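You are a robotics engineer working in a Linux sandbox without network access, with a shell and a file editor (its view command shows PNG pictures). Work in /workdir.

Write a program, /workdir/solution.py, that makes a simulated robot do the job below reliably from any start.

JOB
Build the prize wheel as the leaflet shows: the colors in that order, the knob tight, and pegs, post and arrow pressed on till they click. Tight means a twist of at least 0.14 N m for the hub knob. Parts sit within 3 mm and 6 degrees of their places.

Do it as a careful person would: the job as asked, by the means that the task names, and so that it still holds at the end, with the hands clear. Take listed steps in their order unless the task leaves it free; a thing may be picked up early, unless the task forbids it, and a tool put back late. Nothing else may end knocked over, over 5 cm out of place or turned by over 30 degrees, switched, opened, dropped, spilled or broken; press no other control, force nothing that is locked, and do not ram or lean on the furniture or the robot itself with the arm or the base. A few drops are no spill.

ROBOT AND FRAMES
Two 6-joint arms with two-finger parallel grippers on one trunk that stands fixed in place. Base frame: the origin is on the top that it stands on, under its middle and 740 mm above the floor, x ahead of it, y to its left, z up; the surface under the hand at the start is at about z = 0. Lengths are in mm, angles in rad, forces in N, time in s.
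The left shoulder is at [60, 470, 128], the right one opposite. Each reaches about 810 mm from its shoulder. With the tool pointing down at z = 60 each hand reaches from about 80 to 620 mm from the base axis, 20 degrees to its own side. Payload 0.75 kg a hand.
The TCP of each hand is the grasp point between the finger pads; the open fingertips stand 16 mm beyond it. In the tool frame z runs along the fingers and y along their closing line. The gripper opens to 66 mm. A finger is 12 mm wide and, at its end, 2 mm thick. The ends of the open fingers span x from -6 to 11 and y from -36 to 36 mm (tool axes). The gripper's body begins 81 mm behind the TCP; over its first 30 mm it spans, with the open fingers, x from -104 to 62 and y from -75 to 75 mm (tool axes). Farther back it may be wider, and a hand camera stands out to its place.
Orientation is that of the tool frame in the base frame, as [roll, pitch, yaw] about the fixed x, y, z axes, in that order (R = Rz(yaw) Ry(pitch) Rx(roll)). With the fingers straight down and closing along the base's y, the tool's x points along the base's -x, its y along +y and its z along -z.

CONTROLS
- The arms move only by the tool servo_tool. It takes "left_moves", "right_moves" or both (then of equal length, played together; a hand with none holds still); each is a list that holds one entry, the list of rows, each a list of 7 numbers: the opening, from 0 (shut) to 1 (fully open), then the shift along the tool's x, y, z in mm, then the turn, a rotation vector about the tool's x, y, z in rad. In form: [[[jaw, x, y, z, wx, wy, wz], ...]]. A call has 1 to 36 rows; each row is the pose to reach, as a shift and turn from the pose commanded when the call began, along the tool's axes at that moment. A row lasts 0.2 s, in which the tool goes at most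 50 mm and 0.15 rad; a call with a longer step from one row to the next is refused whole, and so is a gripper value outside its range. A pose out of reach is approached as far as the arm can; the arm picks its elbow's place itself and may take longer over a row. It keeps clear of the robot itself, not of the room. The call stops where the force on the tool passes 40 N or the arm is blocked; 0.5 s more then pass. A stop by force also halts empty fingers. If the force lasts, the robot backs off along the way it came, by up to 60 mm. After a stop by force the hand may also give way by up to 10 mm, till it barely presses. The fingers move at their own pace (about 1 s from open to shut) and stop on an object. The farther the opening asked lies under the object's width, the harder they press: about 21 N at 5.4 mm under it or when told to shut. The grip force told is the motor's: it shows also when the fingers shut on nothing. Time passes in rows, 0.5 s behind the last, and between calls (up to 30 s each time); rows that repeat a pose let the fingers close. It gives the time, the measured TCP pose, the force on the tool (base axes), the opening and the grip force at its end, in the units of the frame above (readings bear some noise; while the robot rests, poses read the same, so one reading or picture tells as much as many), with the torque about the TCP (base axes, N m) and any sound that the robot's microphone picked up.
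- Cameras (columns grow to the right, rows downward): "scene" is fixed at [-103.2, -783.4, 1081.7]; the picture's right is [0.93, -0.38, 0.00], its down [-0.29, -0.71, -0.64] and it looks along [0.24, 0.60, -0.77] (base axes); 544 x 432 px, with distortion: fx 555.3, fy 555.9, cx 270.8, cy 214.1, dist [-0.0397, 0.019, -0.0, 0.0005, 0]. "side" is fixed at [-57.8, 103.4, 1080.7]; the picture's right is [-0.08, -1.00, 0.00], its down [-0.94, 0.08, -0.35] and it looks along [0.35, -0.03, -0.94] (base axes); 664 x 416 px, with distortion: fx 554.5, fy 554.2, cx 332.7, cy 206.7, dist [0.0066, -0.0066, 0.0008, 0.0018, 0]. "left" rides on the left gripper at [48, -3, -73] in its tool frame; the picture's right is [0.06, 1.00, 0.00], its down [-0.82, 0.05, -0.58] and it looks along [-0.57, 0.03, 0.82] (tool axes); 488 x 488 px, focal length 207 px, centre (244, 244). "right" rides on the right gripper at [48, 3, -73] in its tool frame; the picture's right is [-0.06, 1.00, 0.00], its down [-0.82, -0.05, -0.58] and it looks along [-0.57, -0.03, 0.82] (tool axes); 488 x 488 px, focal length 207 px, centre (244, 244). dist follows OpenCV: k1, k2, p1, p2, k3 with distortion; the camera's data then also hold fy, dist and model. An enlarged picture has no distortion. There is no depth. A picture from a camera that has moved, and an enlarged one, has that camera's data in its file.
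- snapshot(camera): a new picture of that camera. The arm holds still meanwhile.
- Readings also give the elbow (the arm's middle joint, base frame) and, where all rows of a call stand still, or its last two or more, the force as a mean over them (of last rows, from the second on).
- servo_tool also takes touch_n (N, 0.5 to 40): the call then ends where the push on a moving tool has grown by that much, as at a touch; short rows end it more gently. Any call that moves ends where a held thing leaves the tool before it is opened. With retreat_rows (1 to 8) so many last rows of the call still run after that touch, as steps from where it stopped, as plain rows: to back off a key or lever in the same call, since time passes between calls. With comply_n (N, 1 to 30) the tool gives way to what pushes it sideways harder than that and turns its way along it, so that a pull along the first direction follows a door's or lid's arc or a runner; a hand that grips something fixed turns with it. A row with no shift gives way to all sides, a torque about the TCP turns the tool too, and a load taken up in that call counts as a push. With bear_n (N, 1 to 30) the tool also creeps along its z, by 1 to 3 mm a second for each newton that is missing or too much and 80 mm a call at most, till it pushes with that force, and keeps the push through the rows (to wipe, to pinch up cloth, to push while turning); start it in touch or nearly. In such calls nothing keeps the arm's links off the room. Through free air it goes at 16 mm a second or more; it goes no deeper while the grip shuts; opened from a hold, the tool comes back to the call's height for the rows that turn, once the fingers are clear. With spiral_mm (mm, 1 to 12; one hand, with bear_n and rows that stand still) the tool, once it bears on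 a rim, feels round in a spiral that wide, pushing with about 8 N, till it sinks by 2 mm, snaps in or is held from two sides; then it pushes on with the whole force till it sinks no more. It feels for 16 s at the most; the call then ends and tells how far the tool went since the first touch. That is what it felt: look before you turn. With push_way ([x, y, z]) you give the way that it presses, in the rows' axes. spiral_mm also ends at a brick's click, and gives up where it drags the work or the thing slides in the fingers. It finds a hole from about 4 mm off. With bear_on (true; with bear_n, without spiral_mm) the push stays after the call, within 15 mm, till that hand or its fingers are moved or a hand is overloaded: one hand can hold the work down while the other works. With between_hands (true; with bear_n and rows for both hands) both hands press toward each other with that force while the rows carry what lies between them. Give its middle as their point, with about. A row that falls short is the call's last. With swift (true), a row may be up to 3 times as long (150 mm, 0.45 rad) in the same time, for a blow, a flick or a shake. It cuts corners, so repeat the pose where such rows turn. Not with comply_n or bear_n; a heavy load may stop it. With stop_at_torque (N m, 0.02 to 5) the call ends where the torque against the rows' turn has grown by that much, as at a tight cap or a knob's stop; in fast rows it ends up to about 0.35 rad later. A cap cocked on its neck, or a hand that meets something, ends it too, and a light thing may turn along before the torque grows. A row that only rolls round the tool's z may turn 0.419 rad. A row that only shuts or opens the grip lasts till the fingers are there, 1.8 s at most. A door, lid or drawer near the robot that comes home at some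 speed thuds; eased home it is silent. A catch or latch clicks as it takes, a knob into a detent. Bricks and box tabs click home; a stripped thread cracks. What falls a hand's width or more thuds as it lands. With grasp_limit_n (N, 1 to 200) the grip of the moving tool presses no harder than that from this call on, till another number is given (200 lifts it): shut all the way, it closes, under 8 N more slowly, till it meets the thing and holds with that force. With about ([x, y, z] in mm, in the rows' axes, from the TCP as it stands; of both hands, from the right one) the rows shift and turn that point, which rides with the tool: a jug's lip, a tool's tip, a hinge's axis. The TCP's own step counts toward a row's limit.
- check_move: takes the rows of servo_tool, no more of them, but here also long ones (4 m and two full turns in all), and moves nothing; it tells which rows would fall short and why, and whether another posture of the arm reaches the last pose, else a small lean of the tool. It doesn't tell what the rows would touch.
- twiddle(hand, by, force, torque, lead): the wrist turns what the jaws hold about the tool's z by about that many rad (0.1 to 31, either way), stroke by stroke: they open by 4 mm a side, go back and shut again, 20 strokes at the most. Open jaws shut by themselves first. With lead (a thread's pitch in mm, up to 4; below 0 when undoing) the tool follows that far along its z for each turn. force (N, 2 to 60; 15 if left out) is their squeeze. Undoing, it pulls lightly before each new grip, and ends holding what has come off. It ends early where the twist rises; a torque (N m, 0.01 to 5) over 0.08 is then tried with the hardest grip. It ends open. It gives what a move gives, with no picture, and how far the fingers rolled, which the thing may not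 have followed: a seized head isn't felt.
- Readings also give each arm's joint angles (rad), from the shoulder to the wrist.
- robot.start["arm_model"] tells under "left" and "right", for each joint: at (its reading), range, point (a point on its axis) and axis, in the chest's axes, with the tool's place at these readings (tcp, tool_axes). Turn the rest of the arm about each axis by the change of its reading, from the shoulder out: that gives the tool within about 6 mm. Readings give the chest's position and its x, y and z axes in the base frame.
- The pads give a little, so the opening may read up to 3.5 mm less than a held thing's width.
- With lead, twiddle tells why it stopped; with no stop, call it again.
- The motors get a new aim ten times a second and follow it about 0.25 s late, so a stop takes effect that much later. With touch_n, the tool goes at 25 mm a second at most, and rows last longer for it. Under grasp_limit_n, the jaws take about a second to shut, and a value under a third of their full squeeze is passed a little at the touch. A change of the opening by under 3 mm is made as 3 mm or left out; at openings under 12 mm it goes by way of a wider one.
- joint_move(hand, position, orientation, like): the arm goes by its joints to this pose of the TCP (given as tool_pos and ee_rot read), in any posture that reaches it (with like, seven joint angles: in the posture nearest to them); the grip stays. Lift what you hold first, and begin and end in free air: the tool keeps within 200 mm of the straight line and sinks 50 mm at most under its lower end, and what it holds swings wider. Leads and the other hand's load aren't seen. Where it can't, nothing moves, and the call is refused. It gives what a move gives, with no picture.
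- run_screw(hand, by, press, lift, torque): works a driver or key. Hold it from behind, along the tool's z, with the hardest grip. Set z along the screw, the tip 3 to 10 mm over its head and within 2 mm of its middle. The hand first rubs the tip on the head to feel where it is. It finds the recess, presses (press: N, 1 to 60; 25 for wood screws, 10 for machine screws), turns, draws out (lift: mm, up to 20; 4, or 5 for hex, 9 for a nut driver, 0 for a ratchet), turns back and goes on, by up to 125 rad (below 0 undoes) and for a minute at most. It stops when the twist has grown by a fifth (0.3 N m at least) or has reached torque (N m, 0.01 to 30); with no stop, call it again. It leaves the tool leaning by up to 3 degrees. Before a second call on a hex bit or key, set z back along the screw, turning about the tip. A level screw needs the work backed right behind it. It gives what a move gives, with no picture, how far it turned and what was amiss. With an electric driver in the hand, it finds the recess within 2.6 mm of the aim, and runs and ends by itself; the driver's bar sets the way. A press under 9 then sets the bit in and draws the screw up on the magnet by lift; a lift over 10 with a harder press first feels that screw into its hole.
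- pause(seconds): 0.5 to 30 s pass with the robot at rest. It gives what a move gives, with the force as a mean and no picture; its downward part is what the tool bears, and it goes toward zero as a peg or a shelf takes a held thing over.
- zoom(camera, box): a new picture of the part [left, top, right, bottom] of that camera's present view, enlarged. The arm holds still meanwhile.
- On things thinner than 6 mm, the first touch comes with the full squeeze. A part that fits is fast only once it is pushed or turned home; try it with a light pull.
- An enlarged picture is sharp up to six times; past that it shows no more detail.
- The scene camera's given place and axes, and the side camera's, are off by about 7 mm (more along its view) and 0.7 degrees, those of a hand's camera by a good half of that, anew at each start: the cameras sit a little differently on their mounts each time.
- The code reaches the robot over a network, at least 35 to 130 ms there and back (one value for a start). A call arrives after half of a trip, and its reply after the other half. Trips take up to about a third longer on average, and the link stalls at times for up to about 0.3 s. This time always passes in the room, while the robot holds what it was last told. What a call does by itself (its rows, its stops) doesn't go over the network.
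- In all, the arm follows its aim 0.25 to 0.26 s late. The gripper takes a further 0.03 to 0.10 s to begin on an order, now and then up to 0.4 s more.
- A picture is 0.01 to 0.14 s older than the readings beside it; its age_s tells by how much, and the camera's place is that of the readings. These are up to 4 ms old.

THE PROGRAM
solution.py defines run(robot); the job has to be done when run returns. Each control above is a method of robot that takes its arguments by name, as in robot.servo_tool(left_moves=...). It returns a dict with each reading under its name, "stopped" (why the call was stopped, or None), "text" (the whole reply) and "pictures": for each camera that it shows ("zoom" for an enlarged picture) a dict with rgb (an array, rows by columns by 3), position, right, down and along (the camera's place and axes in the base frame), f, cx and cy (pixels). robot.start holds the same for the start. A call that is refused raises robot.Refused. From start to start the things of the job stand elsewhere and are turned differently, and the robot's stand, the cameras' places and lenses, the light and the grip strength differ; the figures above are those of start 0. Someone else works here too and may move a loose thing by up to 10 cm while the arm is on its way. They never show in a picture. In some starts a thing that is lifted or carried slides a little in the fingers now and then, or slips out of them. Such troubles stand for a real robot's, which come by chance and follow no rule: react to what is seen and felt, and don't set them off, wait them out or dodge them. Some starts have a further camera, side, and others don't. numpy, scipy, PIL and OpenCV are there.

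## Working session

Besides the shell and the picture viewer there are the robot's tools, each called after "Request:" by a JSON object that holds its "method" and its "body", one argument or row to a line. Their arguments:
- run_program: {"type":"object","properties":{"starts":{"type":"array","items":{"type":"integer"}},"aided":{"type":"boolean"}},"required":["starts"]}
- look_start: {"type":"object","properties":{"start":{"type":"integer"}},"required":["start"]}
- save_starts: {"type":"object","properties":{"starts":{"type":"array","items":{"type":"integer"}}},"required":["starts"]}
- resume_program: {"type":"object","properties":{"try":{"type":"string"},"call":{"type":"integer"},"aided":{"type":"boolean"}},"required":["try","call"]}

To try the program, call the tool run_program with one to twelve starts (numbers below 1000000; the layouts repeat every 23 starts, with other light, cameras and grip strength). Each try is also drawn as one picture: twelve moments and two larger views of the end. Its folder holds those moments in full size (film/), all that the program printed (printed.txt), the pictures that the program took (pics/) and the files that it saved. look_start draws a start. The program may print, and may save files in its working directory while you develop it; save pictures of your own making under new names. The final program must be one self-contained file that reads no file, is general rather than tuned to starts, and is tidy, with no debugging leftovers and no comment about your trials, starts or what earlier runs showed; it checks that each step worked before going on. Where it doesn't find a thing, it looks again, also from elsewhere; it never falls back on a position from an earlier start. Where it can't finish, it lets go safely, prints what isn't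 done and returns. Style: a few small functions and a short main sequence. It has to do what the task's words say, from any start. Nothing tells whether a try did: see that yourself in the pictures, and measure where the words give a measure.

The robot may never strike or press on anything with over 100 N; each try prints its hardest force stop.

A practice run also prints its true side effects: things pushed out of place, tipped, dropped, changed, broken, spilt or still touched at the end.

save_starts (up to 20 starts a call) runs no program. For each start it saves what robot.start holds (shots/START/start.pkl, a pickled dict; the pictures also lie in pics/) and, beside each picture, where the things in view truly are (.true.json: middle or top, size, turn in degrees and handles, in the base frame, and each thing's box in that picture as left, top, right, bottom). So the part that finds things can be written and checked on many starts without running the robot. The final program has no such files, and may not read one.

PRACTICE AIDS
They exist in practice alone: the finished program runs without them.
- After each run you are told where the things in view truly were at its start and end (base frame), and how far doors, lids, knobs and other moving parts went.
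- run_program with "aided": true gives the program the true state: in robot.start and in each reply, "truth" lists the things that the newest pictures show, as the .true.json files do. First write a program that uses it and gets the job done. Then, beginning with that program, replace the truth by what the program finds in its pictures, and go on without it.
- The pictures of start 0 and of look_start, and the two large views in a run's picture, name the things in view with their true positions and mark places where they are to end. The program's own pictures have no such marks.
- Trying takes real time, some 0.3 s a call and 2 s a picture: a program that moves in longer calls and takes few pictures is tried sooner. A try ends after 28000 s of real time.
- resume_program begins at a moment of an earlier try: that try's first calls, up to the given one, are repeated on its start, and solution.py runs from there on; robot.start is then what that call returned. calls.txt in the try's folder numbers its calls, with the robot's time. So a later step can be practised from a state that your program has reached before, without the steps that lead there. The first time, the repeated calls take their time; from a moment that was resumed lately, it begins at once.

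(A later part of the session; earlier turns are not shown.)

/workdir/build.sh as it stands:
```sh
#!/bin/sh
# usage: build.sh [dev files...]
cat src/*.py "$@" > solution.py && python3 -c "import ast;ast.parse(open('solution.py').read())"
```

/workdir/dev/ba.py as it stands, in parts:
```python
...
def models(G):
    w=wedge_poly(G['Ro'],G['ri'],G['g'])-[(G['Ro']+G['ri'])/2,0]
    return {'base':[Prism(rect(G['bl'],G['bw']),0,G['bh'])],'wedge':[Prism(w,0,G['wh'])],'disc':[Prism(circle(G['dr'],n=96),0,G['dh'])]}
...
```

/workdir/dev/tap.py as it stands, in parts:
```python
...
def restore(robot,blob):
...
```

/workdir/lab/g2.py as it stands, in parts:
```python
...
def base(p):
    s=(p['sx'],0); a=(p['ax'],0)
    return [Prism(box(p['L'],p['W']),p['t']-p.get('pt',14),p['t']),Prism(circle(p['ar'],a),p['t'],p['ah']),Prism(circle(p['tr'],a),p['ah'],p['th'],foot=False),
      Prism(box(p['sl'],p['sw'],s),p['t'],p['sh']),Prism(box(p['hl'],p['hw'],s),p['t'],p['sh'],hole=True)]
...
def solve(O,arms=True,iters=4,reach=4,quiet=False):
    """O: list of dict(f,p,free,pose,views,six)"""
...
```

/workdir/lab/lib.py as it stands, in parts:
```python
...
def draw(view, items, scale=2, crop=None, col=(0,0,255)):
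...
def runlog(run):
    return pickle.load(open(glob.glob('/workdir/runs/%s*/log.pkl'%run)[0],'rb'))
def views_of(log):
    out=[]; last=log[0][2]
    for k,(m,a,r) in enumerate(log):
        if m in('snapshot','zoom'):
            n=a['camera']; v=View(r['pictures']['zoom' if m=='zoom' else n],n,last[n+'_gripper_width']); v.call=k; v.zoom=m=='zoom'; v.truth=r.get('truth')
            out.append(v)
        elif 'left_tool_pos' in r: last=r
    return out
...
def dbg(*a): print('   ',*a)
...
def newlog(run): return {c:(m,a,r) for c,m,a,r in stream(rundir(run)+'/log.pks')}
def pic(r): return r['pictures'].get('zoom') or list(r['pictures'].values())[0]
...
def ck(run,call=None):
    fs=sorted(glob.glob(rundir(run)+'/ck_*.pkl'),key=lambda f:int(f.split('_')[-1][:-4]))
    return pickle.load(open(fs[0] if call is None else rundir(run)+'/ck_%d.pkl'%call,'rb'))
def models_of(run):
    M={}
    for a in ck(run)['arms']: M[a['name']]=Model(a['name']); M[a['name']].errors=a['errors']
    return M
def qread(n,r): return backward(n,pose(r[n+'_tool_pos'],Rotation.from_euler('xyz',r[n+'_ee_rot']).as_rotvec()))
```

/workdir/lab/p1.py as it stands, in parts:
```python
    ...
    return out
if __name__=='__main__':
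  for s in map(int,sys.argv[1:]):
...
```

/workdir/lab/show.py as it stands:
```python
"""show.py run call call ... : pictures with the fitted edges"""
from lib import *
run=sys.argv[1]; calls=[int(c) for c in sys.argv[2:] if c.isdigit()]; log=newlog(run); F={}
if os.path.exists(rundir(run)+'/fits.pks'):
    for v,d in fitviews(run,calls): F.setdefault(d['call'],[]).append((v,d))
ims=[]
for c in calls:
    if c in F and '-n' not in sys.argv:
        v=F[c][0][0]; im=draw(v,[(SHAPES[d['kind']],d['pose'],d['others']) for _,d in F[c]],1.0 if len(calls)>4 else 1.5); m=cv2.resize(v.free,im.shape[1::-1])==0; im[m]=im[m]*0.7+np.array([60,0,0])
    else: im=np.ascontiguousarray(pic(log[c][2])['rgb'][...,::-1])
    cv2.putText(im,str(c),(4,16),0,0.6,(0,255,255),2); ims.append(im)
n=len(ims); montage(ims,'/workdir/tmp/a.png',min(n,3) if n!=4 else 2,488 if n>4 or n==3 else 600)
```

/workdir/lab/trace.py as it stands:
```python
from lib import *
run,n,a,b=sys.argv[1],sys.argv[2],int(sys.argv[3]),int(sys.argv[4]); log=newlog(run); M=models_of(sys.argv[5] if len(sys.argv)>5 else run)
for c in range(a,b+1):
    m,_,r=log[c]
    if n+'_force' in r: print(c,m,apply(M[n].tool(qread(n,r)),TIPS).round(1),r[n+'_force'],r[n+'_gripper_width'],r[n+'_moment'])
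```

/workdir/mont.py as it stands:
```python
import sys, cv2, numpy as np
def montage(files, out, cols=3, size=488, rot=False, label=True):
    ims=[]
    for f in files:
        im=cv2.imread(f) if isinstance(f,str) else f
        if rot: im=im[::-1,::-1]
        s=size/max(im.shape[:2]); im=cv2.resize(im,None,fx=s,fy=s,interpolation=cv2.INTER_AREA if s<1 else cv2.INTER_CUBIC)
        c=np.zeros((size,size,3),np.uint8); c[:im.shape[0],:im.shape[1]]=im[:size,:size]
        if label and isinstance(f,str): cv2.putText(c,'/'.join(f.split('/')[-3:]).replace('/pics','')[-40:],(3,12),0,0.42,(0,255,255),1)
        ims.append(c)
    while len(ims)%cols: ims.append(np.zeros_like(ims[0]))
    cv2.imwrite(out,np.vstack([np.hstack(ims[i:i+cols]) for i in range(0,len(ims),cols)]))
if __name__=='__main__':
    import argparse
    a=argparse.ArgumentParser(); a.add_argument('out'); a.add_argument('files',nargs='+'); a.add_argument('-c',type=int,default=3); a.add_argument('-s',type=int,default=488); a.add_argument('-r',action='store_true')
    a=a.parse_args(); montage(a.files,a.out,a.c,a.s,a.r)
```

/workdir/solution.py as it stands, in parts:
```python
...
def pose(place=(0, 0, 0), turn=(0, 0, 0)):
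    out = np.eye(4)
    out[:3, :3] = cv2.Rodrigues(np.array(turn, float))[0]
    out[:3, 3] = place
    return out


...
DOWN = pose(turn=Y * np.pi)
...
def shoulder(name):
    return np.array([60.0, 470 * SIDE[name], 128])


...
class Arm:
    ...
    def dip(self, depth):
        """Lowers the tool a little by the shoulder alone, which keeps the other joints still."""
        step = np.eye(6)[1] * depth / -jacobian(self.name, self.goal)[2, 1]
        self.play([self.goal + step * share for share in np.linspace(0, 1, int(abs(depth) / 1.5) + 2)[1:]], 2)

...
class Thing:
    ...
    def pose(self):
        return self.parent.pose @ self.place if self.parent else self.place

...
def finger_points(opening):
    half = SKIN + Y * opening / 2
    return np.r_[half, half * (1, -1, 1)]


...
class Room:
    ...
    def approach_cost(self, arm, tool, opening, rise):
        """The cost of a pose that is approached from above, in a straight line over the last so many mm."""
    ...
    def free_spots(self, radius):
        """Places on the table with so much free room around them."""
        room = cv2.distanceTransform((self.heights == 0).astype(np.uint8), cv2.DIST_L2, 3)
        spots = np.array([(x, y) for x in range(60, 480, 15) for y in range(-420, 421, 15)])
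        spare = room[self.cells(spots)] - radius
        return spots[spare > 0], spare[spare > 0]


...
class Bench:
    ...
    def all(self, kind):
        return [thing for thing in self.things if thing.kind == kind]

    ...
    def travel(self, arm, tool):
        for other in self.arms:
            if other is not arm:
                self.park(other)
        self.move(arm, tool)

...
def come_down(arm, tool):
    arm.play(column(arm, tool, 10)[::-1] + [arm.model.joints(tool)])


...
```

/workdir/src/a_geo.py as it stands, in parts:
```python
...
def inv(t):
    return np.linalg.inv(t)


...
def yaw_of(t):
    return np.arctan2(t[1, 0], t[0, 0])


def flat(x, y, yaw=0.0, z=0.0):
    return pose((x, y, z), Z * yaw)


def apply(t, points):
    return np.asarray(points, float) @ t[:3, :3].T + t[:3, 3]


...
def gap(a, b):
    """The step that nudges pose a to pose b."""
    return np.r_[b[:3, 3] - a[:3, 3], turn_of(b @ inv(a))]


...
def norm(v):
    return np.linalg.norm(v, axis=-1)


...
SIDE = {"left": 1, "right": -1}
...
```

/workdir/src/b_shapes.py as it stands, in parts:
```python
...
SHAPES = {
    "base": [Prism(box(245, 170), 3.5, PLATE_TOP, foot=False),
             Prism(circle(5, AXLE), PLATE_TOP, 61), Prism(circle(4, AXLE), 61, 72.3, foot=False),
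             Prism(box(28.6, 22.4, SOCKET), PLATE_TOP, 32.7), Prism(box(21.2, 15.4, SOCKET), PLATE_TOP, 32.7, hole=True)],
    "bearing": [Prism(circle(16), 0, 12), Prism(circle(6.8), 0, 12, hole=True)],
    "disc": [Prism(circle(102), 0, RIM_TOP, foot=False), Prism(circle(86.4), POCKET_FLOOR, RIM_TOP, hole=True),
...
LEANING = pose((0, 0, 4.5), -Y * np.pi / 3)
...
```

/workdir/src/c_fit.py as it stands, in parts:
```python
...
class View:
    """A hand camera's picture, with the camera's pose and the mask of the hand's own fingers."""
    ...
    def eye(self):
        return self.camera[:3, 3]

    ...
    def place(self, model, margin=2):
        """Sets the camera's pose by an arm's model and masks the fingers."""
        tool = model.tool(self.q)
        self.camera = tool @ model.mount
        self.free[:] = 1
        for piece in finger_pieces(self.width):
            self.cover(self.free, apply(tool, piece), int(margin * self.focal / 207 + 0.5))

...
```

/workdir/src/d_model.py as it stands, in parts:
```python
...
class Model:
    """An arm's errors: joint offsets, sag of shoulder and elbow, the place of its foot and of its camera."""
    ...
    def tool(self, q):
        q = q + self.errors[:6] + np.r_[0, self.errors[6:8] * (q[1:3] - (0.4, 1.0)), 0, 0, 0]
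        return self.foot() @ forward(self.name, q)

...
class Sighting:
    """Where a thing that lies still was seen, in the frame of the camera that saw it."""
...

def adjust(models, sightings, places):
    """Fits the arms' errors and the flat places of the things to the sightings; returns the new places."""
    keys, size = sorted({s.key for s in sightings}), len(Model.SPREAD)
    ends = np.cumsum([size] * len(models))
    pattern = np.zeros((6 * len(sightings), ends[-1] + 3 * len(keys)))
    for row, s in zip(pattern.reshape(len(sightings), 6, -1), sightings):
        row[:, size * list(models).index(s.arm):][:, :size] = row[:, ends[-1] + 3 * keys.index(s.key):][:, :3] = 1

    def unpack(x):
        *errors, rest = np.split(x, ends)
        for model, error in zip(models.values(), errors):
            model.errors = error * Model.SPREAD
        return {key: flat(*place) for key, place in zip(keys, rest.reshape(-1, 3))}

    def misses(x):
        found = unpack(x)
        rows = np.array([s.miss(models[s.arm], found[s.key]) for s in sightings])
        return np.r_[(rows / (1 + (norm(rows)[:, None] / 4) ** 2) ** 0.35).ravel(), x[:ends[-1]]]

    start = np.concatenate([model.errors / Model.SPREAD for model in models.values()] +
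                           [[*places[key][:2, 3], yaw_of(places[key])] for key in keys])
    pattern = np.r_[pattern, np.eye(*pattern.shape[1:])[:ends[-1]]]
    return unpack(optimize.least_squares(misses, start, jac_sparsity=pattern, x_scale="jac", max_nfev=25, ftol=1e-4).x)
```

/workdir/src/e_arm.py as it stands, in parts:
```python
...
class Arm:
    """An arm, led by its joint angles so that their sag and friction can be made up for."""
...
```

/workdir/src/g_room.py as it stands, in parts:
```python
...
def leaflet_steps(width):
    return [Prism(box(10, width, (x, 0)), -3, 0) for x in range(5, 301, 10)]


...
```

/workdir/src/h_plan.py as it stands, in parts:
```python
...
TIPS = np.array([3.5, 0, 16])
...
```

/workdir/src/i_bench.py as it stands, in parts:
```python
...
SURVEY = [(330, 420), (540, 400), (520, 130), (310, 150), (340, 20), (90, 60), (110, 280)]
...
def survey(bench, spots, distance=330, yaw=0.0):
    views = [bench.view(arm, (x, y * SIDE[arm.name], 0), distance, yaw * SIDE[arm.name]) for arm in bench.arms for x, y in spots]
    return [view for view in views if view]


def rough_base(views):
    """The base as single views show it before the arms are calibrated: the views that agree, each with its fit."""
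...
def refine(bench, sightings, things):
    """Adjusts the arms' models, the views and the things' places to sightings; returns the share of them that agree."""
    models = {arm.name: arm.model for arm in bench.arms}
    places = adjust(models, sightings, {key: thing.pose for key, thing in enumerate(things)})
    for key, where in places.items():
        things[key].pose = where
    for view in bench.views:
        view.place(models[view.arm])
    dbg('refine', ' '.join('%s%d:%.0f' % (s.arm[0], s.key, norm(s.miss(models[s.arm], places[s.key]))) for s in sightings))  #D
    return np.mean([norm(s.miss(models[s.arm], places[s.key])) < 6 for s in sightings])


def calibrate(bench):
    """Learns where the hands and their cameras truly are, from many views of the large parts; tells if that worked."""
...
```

View /workdir/tmp/a.png

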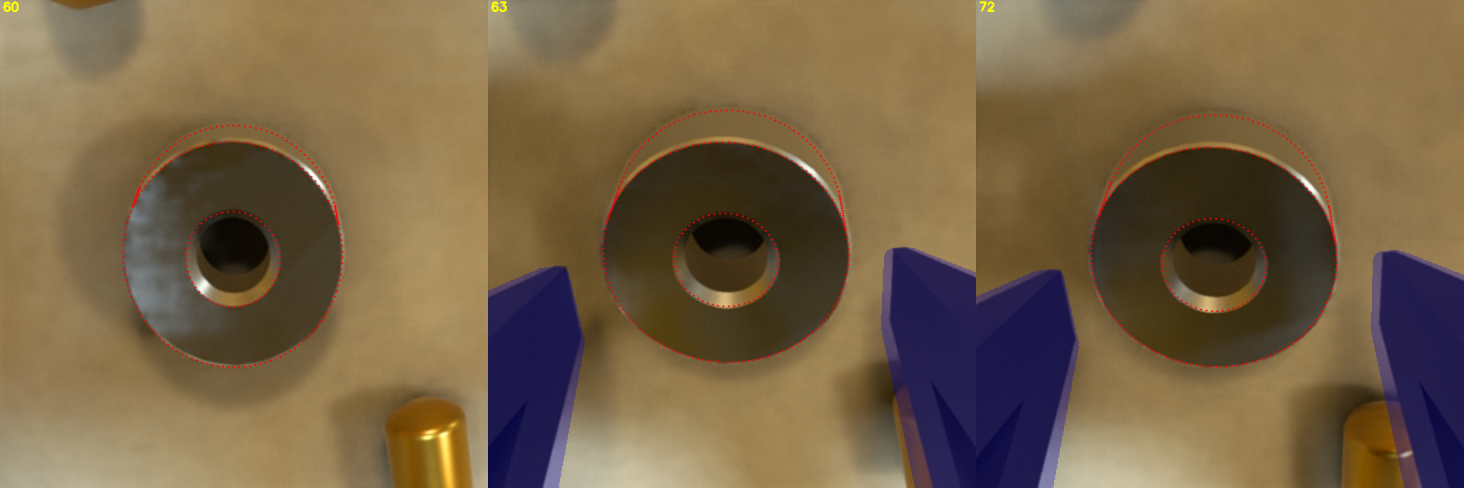

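```bash
cd /workdir && python3 - <<'EOF'
s=open('src/d_model.py').read()
a=s.index('def adjust(')
s=s[:a]+'''def adjust(models, sightings, places):
    """Fits the arms' errors and the flat places of the things to the sightings; returns the new places."""
    size, first = len(Model.SPREAD), len(models) * len(Model.SPREAD)
    x = np.concatenate([model.errors / Model.SPREAD for model in models.values()] +
                       [[*place[:2, 3], yaw_of(place)] for place in places])
    prior = np.diag(np.where(np.arange(len(x)) < first, 1.0, 1e-9))

    def miss(sighting, values):
        models[sighting.arm].errors = values[:size] * Model.SPREAD
        return sighting.miss(models[sighting.arm], flat(*values[size:]))

    for scale in (30, 20, 12, 8, 5, 4, 3, 3):
        info, pull = prior.copy(), -prior @ x * (np.arange(len(x)) < first)
        for sighting in sightings:
            own = np.r_[size * list(models).index(sighting.arm) + np.arange(size), first + 3 * sighting.key + np.arange(3)]
            now = miss(sighting, x[own])
            slopes = np.array([miss(sighting, x[own] + step) - now for step in np.eye(size + 3) * 1e-4]) * 1e4
            weight = 1 / (1 + (norm(now) / scale) ** 2)
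            info[np.ix_(own, own)] += weight * slopes @ slopes.T
            pull[own] -= weight * slopes @ now
        x += np.linalg.solve(info, pull)
    for model, errors in zip(models.values(), x[:first].reshape(-1, size)):
        model.errors = errors * Model.SPREAD
    dbg('sigma', np.sqrt(np.diag(inv(info)))[:first].reshape(2, -1)[:, 14:17] * 4)  #D
    return [flat(*place) for place in x[first:].reshape(-1, 3)]
'''
open('src/d_model.py','w').write(s)
s=open('src/i_bench.py').read()
s=s.replace('''{key: thing.pose for key, thing in enumerate(things)})
    for key, where in places.items():
        things[key].pose = where
''','''[thing.pose for thing in things])
    for thing, where in zip(things, places):
        thing.pose = where
''')
open('src/i_bench.py','w').write(s)
EOF
cat > lab/c2.py <<'EOF'
from lib import *
import time
class FB(Bench):
    def __init__(s,run):
        s.log=log=newlog(run); s.arms=[]; s.pics=[]
        for n in SIDE:
            a=Arm.__new__(Arm); a.name,a.model,a.held=n,Model(n),None; s.arms.append(a)
        s.things,s.views,s.colours=[],[],None; s.leaflet=leaflet_steps(700), flat(500, 0) @ LEANING
        end=ck(run)['calls']; s.pics=[(c,a['camera'],pic(r)) for c,(m,a,r) in log.items() if m=='snapshot' and c<=end]
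    def view(s,arm,*a):
        if s.pics and s.pics[0][1]==arm.name:
            c,n,p=s.pics.pop(0); v=View(p,n,66); v.place(arm.model); v.call=c; return v
def report(b):
    for a in b.arms: print((a.model.errors/Model.SPREAD).round(1))
if __name__=='__main__':
  for run in sys.argv[1:]:
    b=FB(run); t=time.time(); b.views=survey(b,SURVEY); print(calibrate(b),time.time()-t); report(b)
    if run=='014_start5': print(apply(b.arms[1].model.tool(qread('right',b.log[78][2])),TIPS))
EOF
cd lab; python3 c2.py 014_start0 014_start5 | cut -c1-420
```

```text
    sigma [[0.421 0.547 0.698]
 [1.468 1.388 2.126]]
    refine l0:1 l0:2 l0:20 l0:25 l0:11 r0:2 r0:36 r0:16 r0:23 r0:34 l0:2 l0:2 l0:15 l0:1 l0:1 r0:13 r0:30 r0:1
    sigma [[0.229 0.467 0.319]
 [0.772 0.655 0.851]]
    refine l1:3 l1:2 l0:3 l4:1 l7:1 l0:2 l1:1 l3:1 l0:2 l3:2 l4:1 l7:0 l0:3 l3:2 l0:3 l1:1 r6:1 r4:16 r4:1 r0:11 r3:3 r4:0 r7:1 r0:2 r4:1 r7:2 r0:10 r3:4 r5:3 r6:2 l0:2 l3:1 l4:2 l7:1 l0:3 l4:0 l7:2 l0:2 l1:2 l0:3 l4:1 l0:2 l3:1 l4:3 l5:2 l6:2 l0:2 l1:2 l3:1 r0:11 r1:2 r0:29 r0:3 r1:1 r0:4 r1:1 r7:1
    sigma [[0.217 0.466 0.305]
 [0.483 0.501 0.552]]
    refine l1:3 l1:1 l0:2 l4:0 l0:2 l1:1 l3:2 l0:2 l3:1 l4:1 l7:1 l0:3 l3:2 l0:2 l1:1 r6:1 r7:1 r4:2 r0:4 r4:1 r0:1 r3:0 r4:1 r6:1 r7:0 r0:1 r4:0 r7:1 r0:1 r3:1 r3:1 r5:0 r6:1 l0:1 l3:2 l4:1 l7:1 l0:3 l4:1 l7:1 l0:1 l1:2 l0:3 l4:0 l0:2 l3:1 l4:1 l6:0 l0:2 l1:2 l3:1 r0:3 r1:1 r0:1 r1:2 r3:1 r0:3 r1:1 r0:3 r1:1 r7:1
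True 44.48295974731445
[ 0.1 -0.3 -0.2  0.2 -0.6  0.3 -0.1  0.  -0.   0.3  0.1 -0.1  1.5  0.   0.5 -1.7 -1.9 -0.1 -0.3  0.2]
[-0.4 -0.2 -0.1  1.5 -1.2 -0.5  0.1  0.2  0.  -0.3  0.8  0.1  1.  -0.1  0.2 -0.  -0.5 -0.  -0.8 -0.1]
    sigma [[1.35  1.247 1.811]
 [0.316 0.547 0.815]]
    refine l0:5 l0:14 l0:24 r0:2 r0:2 r0:9 l0:14 l0:42 l0:4 l0:7 r0:1 r0:3 r0:1 r0:2 r0:1 r0:4
    sigma [[0.605 0.641 0.737]
 [0.247 0.519 0.429]]
    refine l1:1 l1:3 l0:9 l1:2 l7:2 l1:1 r0:2 r5:1 r6:1 r0:2 r2:0 r4:1 r0:2 r1:5 r0:3 r7:2 r0:3 r2:1 r3:0 r4:1 r5:1 r6:1 r7:1 l0:3 l2:1 l4:1 l5:1 l7:2 l0:16 l1:4 l4:4 l0:13 l0:11 l0:2 l2:1 l7:1 r0:3 r1:3 r4:2 r0:2 r7:2 r0:3 r2:1 r4:2 r0:4 r1:9 r0:2 r2:1 r4:1 r0:4 r2:1 r4:1 r5:1 r6:0 r7:3
    sigma [[0.467 0.515 0.536]
 [0.218 0.51  0.362]]
    refine l1:1 l1:1 l1:2 l0:2 l1:1 l7:1 l1:1 r0:1 r2:1 r4:1 r5:1 r6:1 r0:1 r2:0 r4:1 r5:1 r7:1 r0:3 r1:5 r0:2 r7:1 r0:2 r2:1 r3:0 r4:1 r5:1 r6:1 r7:1 l0:2 l3:1 l4:0 l7:1 l0:3 l1:1 l4:1 l0:9 l0:3 l0:2 l2:1 l7:1 r0:3 r1:3 r4:2 r0:2 r7:2 r0:3 r2:1 r4:1 r0:3 r1:2 r0:2 r2:1 r4:0 r7:2 r0:3 r2:0 r4:1 r5:1 r6:1 r7:2
True 50.700530767440796
[ 0.   0.   0.3  1.3  1.   0.   0.5  0.   0.   0.4 -0.4  0.3 -0.9  0.   0.2 -0.1 -0.4  0.4  1.   0. ]
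[ 0.2  0.2 -0.4  0.6 -0.7  2.5  0.3  0.5 -0.  -0.4  0.9 -0.1 -0.3  0.1  1.5  1.1  0.6  0.7  0.1  0.5]
[171.782 -64.498   3.366]
```

```bash
cd /workdir/lab; python3 -c "
from lib import *
log=runlog('011'); M=models_of('014_start0')['right']
for k,(m,a,r) in enumerate(log[130:]):
    if 'right_force' in r and r['right_gripper_width']<5:
        T=M.tool(qread('right',r)); 
        if T[2,3]<24 and k%2: print(k+130,apply(T,[[-1.3,0,16],[8.2,0,16]])[:,2],r['right_force'])
"; python3 trace.py 014_start0 left 98 105; python3 show.py 014_start5 10 13 37 39 41 43 -n; grep -c . ../runs/014_start5/calls.txt; grep snapshot ../runs/014_start5/calls.txt | cut -d' ' -f1 | tr '\n' ' '
```

```text
141 [7.834 7.451] [3.5, -1.0, 4.9]
143 [4.119 3.737] [-5.7, 1.9, 10.6]
145 [4.13  3.743] [-3.9, 0.4, 4.4]
147 [4.268 3.844] [-7.4, 1.4, 10.5]
149 [4.099 3.664] [16.3, -1.8, 26.3]
151 [4.268 3.844] [-3.1, 0.8, 3.9]
163 [4.131 8.354] [11.9, -1.5, 6.8]
165 [3.93  8.153] [19.8, -3.4, 17.4]
167 [4.115 8.343] [5.5, -0.6, 7.6]
169 [4.016 8.236] [1.1, 0.1, 19.5]
171 [4.36  8.528] [17.6, -2.2, 3.0]
98 servo_tool [ 61.1 117.   22.1] [-0.1, -2.4, 7.3] 39.0 [0.34, 0.0, -0.06]
100 servo_tool [ 61.6 116.    2.1] [0.3, -2.8, 5.7] 39.0 [0.33, -0.11, -0.11]
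101 servo_tool [ 61.6 118.2   2.4] [-0.3, 0.5, -6.8] 39.0 [-0.34, -0.1, -0.05]
102 servo_tool [ 60.3 117.1   2.4] [0.1, -3.7, -4.9] 39.0 [0.3, 0.0, 0.03]
103 servo_tool [ 60.2 116.6   2.8] [-0.5, -1.7, -7.8] 39.0 [-0.32, 0.03, 0.04]
104 servo_tool [ 60.4 115.9   3.3] [-0.7, -8.6, 0.5] 31.2 [0.31, -0.06, 0.01]
105 servo_tool [ 59.7 117.  112.9] [1.8, 0.9, -9.5] 31.2 [-0.32, 0.13, -0.02]
82
5 7 9 11 13 15 17 20 22 24 26 28 30 32 35 37 39 41 43 47 49 51 53 55 57 65 Traceback (most recent call last):
  File "/workdir/lab/show.py", line 10, in <module>
    else: im=np.ascontiguousarray(pic(log[c][2])['rgb'][...,::-1])
                                  ~~~^^^^^^^^^^^
  File "/workdir/lab/lib.py", line 39, in pic
    def pic(r): return r['pictures'].get('zoom') or list(r['pictures'].values())[0]
                                                    ~~~~~~~~~~~~~~~~~~~~~~~~~~~~^^^
IndexError: list index out of range
```

```bash
cd /workdir && cat > resume.sh <<'EOF'
#!/bin/sh
# usage: resume.sh run_dir call dev_file : builds solution.py that restores the checkpoint (dev_file defines go(bench))
python3 - "$@" <<'PY'
import sys,base64,glob
d=sorted(glob.glob('/workdir/runs/%s*'%sys.argv[1]))[0]
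open('/workdir/tmp/res.py','w').write('BLOB=%r\ndef run(robot):\n    go(restore(robot,BLOB))\n'%base64.b64encode(open('%s/ck_%s.pkl'%(d,sys.argv[2]),'rb').read()))
print(d.split('/')[-1])
PY
./build.sh dev/tap.py $3 tmp/res.py
EOF
chmod +x resume.sh; cat > dev/e14.py <<'EOF'
def go(bench):
    for arm in bench.arms:
        room=bench.room(); spots,spare=room.free_spots(40); s=shoulder(arm.name)[:2]; base=bench.all('base')[0]
        near_,far_=(spots[np.argmin(abs(norm(spots-s)-r)+0.3*abs(spots[:,1]))] for r in (330,520))
        for p,z,yaw,tilt,jaw in ((near_,0,0,0,39),(near_,0,0,0,0),(far_,0,0,0,39),(far_,0,2.5,0,39),(near_,0,0,0.5,20),(near_,0,0,-0.5,20),(apply(base.pose,(20,-40,0))[:2],18,0,0,20)):
            h=np.arctan2(*(p-s)[::-1]); T=flat(*p,h+yaw,z+8+4.8*abs(np.sin(tilt)))@DOWN@pose(turn=Y*tilt)@pose(-TIPS)
            if room.approach_cost(arm,T,jaw,20)==np.inf: dbg('skip',p,yaw,tilt); continue
            arm.jaw=jaw; bench.travel(arm,T); come_down(arm,T); H=[]
            for d in (6,5,4):
                arm.dip(d); H.append(apply(arm.tool,finger_points(arm.width))[:,2].min()-z)
            dbg(arm.name,p,z,yaw,tilt,jaw,np.array(H),arm.reply[arm.name+'_force'][2])
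            arm.dip(-12)
EOF
./resume.sh 014_start0 93 dev/e14.py
```

```text
014_start0
```

Request:
{"method": "resume_program", "body": {
  "try": "014_start0",
  "call": 93,
  "aided": true
}}

```text
start 0: the program ran to its end; ended at 424 s after 60 calls; force stops 0; side effects: none; picture: runs/015_start0/film.png
truly, at the start (base frame, mm): wheel base middle [324.0, 51.0, 37.0], turned -95.0 degrees; thrust bearing middle [53.0, 115.0, 6.0], turned -16.0 degrees; prize wheel disc middle [381.0, 354.0, 15.0], turned -94.0 degrees; red wedge middle [137.0, -272.0, 7.0], turned 130.0 degrees; blue wedge middle [369.0, -173.0, 7.0], turned 117.0 degrees; yellow wedge middle [282.0, -290.0, 7.0], turned 101.0 degrees; purple wedge middle [434.0, -289.0, 7.0], turned -62.0 degrees; orange wedge middle [476.0, -113.0, 7.0], turned -95.0 degrees; green wedge middle [130.0, -76.0, 7.0], turned 77.0 degrees; wheel peg middle [195.0, 186.0, 7.0], turned 112.0 degrees; wheel peg middle [123.0, 103.0, 7.0], turned 83.0 degrees; wheel peg middle [486.0, -13.0, 7.0], turned 56.0 degrees; wheel peg middle [366.0, 213.0, 7.0], turned 80.0 degrees; wheel peg middle [520.0, 87.0, 7.0], turned -51.0 degrees; wheel peg middle [491.0, 35.0, 7.0], turned 142.0 degrees; hub knob middle [117.0, 287.0, 11.0], turned -166.0 degrees
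truly, at the end (base frame, mm): wheel base middle [324.0, 51.0, 37.0], turned -95.0 degrees; thrust bearing middle [53.0, 115.0, 6.0], turned -16.0 degrees; prize wheel disc middle [381.0, 354.0, 15.0], turned -94.0 degrees; red wedge middle [137.0, -272.0, 7.0], turned 130.0 degrees; blue wedge middle [369.0, -173.0, 7.0], turned 117.0 degrees; yellow wedge middle [282.0, -290.0, 7.0], turned 101.0 degrees; purple wedge middle [434.0, -289.0, 7.0], turned -62.0 degrees; orange wedge middle [476.0, -113.0, 7.0], turned -95.0 degrees; green wedge middle [130.0, -76.0, 7.0], turned 77.0 degrees; wheel peg middle [195.0, 186.0, 7.0], turned 112.0 degrees; wheel peg middle [123.0, 103.0, 7.0], turned 83.0 degrees; wheel peg middle [486.0, -13.0, 7.0], turned 56.0 degrees; wheel peg middle [366.0, 213.0, 7.0], turned 80.0 degrees; wheel peg middle [520.0, 87.0, 7.0], turned -51.0 degrees; wheel peg middle [491.0, 35.0, 7.0], turned 142.0 degrees; hub knob middle [117.0, 287.0, 11.0], turned -166.0 degrees
```

```bash
cd /workdir; ls runs | tail -2; cat runs/015*/dbg.txt; ./resume.sh 014_start5 57 dev/e14.py
```

```text
014_start5
015_start0
  99 left [165 150] 0 0 0 39 [1.34 1.38 1.38] 19.8
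 105 left [165 150] 0 0 0 0 [1.6  1.6  1.58] 19.7
 111 left [195 -15] 0 0 0 39 [1.9  1.88 1.86] 12.4
 118 left [195 -15] 0 2.5 0 39 [1.72 1.77 1.82] 14.4
 125 left [165 150] 0 0 0.5 20 [2.24 2.16 2.18] 19.1
 126 skip [165 150] 0 -0.5
 131 left [290.14  36.63] 18 0 0 20 [1.77 1.77 1.76] 12.2
 132 skip [  60 -135] 0 0
 132 skip [  60 -135] 0 0
 138 right [195  30] 0 0 0 39 [1.48 1.46 1.46] 13.3
 145 right [195  30] 0 2.5 0 39 [1.42 1.42 1.42] 15.3
 146 skip [  60 -135] 0 0.5
 146 skip [  60 -135] 0 -0.5
 152 right [290.14  36.63] 18 0 0 20 [1.61 1.64 1.64] 17.7
014_start5
```

Request:
{"method": "resume_program", "body": {
  "try": "014_start5",
  "call": 57,
  "aided": true
}}

```text
start 5: the program ran to its end; ended at 161 s after 7 calls; force stops 0; side effects: none; picture: runs/016_start5/film.png
truly, at the start (base frame, mm): wheel base middle [318.0, -68.0, 37.0], turned -88.0 degrees; thrust bearing middle [173.0, -69.0, 6.0], turned 4.0 degrees; prize wheel disc middle [384.0, 229.0, 15.0], turned -102.0 degrees; red wedge middle [252.0, -436.0, 7.0], turned 72.0 degrees; blue wedge middle [86.0, -266.0, 7.0], turned -101.0 degrees; yellow wedge middle [167.0, -203.0, 7.0], turned -93.0 degrees; purple wedge middle [352.0, -380.0, 7.0], turned -71.0 degrees; orange wedge middle [260.0, -264.0, 7.0], turned -120.0 degrees; green wedge middle [349.0, -256.0, 7.0], turned -89.0 degrees; wheel peg middle [174.0, -116.0, 7.0], turned 76.0 degrees; wheel peg middle [159.0, -24.0, 7.0], turned -104.0 degrees; wheel peg middle [201.0, 166.0, 7.0], turned 72.0 degrees; wheel peg middle [488.0, -125.0, 7.0], turned -147.0 degrees; wheel peg middle [154.0, 49.0, 7.0], turned 179.0 degrees; wheel peg middle [486.0, -332.0, 7.0], turned 93.0 degrees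; hub knob middle [83.0, 338.0, 11.0], turned 153.0 degrees
truly, at the end (base frame, mm): wheel base middle [318.0, -68.0, 37.0], turned -88.0 degrees; thrust bearing middle [173.0, -69.0, 6.0], turned 4.0 degrees; prize wheel disc middle [384.0, 229.0, 15.0], turned -102.0 degrees; red wedge middle [252.0, -436.0, 7.0], turned 72.0 degrees; blue wedge middle [86.0, -266.0, 7.0], turned -101.0 degrees; yellow wedge middle [167.0, -203.0, 7.0], turned -93.0 degrees; purple wedge middle [352.0, -380.0, 7.0], turned -71.0 degrees; orange wedge middle [260.0, -264.0, 7.0], turned -120.0 degrees; green wedge middle [349.0, -256.0, 7.0], turned -89.0 degrees; wheel peg middle [174.0, -116.0, 7.0], turned 76.0 degrees; wheel peg middle [159.0, -24.0, 7.0], turned -104.0 degrees; wheel peg middle [201.0, 166.0, 7.0], turned 72.0 degrees; wheel peg middle [488.0, -125.0, 7.0], turned -147.0 degrees; wheel peg middle [154.0, 49.0, 7.0], turned 179.0 degrees; wheel peg middle [486.0, -332.0, 7.0], turned 93.0 degrees; hub knob middle [83.0, 338.0, 11.0], turned 153.0 degrees
```

```bash
cd /workdir; cat runs/016*/dbg.txt
```

```text
  57 skip [ 60 135] 0 0
  57 skip [ 60 135] 0 0
  57 skip [105 -45] 0 0
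  57 skip [105 -45] 2.5 0
  57 skip [ 60 135] 0 0.5
  57 skip [ 60 135] 0 -0.5
  57 skip [279.   -84.27] 0 0
  57 skip [  60 -135] 0 0
  57 skip [  60 -135] 0 0
  57 skip [90 45] 0 0
  57 skip [90 45] 2.5 0
  57 skip [  60 -135] 0 0.5
  57 skip [  60 -135] 0 -0.5
  63 right [279.   -84.27] 18 0 0 20 [3.24 3.27 3.28] 17.9
```

```bash
cd /workdir/lab; cat > c3.py <<'EOF'
from c2 import *
run=sys.argv[1]; b=FB(run); M=models_of(run); base=ck(run)['things'][0]['place']
V=[b.view(a) for a in b.arms for _ in range(7)]+[b.view(a) for a in b.arms for _ in range(6)]; V=[v for v in V if v]
t=time.time(); F=rough_base(V); print(time.time()-t); ims=[]
for v,f in F:
    s=Sighting(v,0,f); m=norm(s.miss(M[v.arm],base)); off=gap(f.pose,v.camera@inv(M[v.arm].tool(v.q)@M[v.arm].mount)@base)
    print(v.call,v.arm,f.count,'%.2f %.0f'%(f.share,m),off)
    if m>8: ims.append(draw(v,[(SHAPES['base'],f.pose)],1))
montage(ims[:6],'/workdir/tmp/a.png',3,488)
EOF
python3 c3.py 014_start0
```

```text
24.908281803131104
9 left 71 0.97 3 [-0.408 -1.229 -0.761 -0.001  0.004  0.   ]
11 left 124 0.86 2 [ 0.277 -0.074  0.241 -0.002 -0.005 -0.   ]
13 left 106 0.70 20 [-0.817 -3.161 -0.417  0.052 -0.046  0.025]
15 left 76 0.69 26 [ 14.258   0.949 -12.264   0.007  -0.006   0.003]
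17 left 65 0.87 15 [ 12.839 -18.456 -13.744   0.008  -0.014   0.006]
26 right 120 0.88 14 [ 0.727  4.099 -1.023 -0.017 -0.004 -0.004]
28 right 111 0.66 47 [ 4.146 13.475 -8.658 -0.074 -0.02  -0.029]
30 right 65 0.80 23 [ 20.498   9.22  -19.33   -0.015  -0.039  -0.012]
32 right 79 0.76 28 [ 14.322  28.778 -15.072  -0.043  -0.034  -0.023]
32 right 77 0.66 35 [ 18.232   4.014 -22.548  -0.114  -0.081  -0.062]
37 left 184 0.96 3 [ 0.178 -0.099  0.468  0.004 -0.005 -0.   ]
39 left 134 0.91 3 [-0.183  0.101 -0.511  0.004  0.008 -0.001]
41 left 144 0.75 16 [ 2.872 -0.034 -0.31   0.006  0.021  0.009]
43 left 170 0.93 2 [-0.015 -0.053  0.464  0.003 -0.002 -0.001]
45 left 194 0.97 2 [-0.008  0.019  0.191  0.004  0.     0.001]
49 right 138 0.81 9 [ 1.244  1.563  0.169 -0.011  0.001 -0.016]
53 right 92 0.66 35 [ -9.659  20.775 -14.974  -0.023   0.016   0.02 ]
55 right 210 0.96 3 [-0.518  0.268  0.47   0.    -0.002 -0.   ]
```

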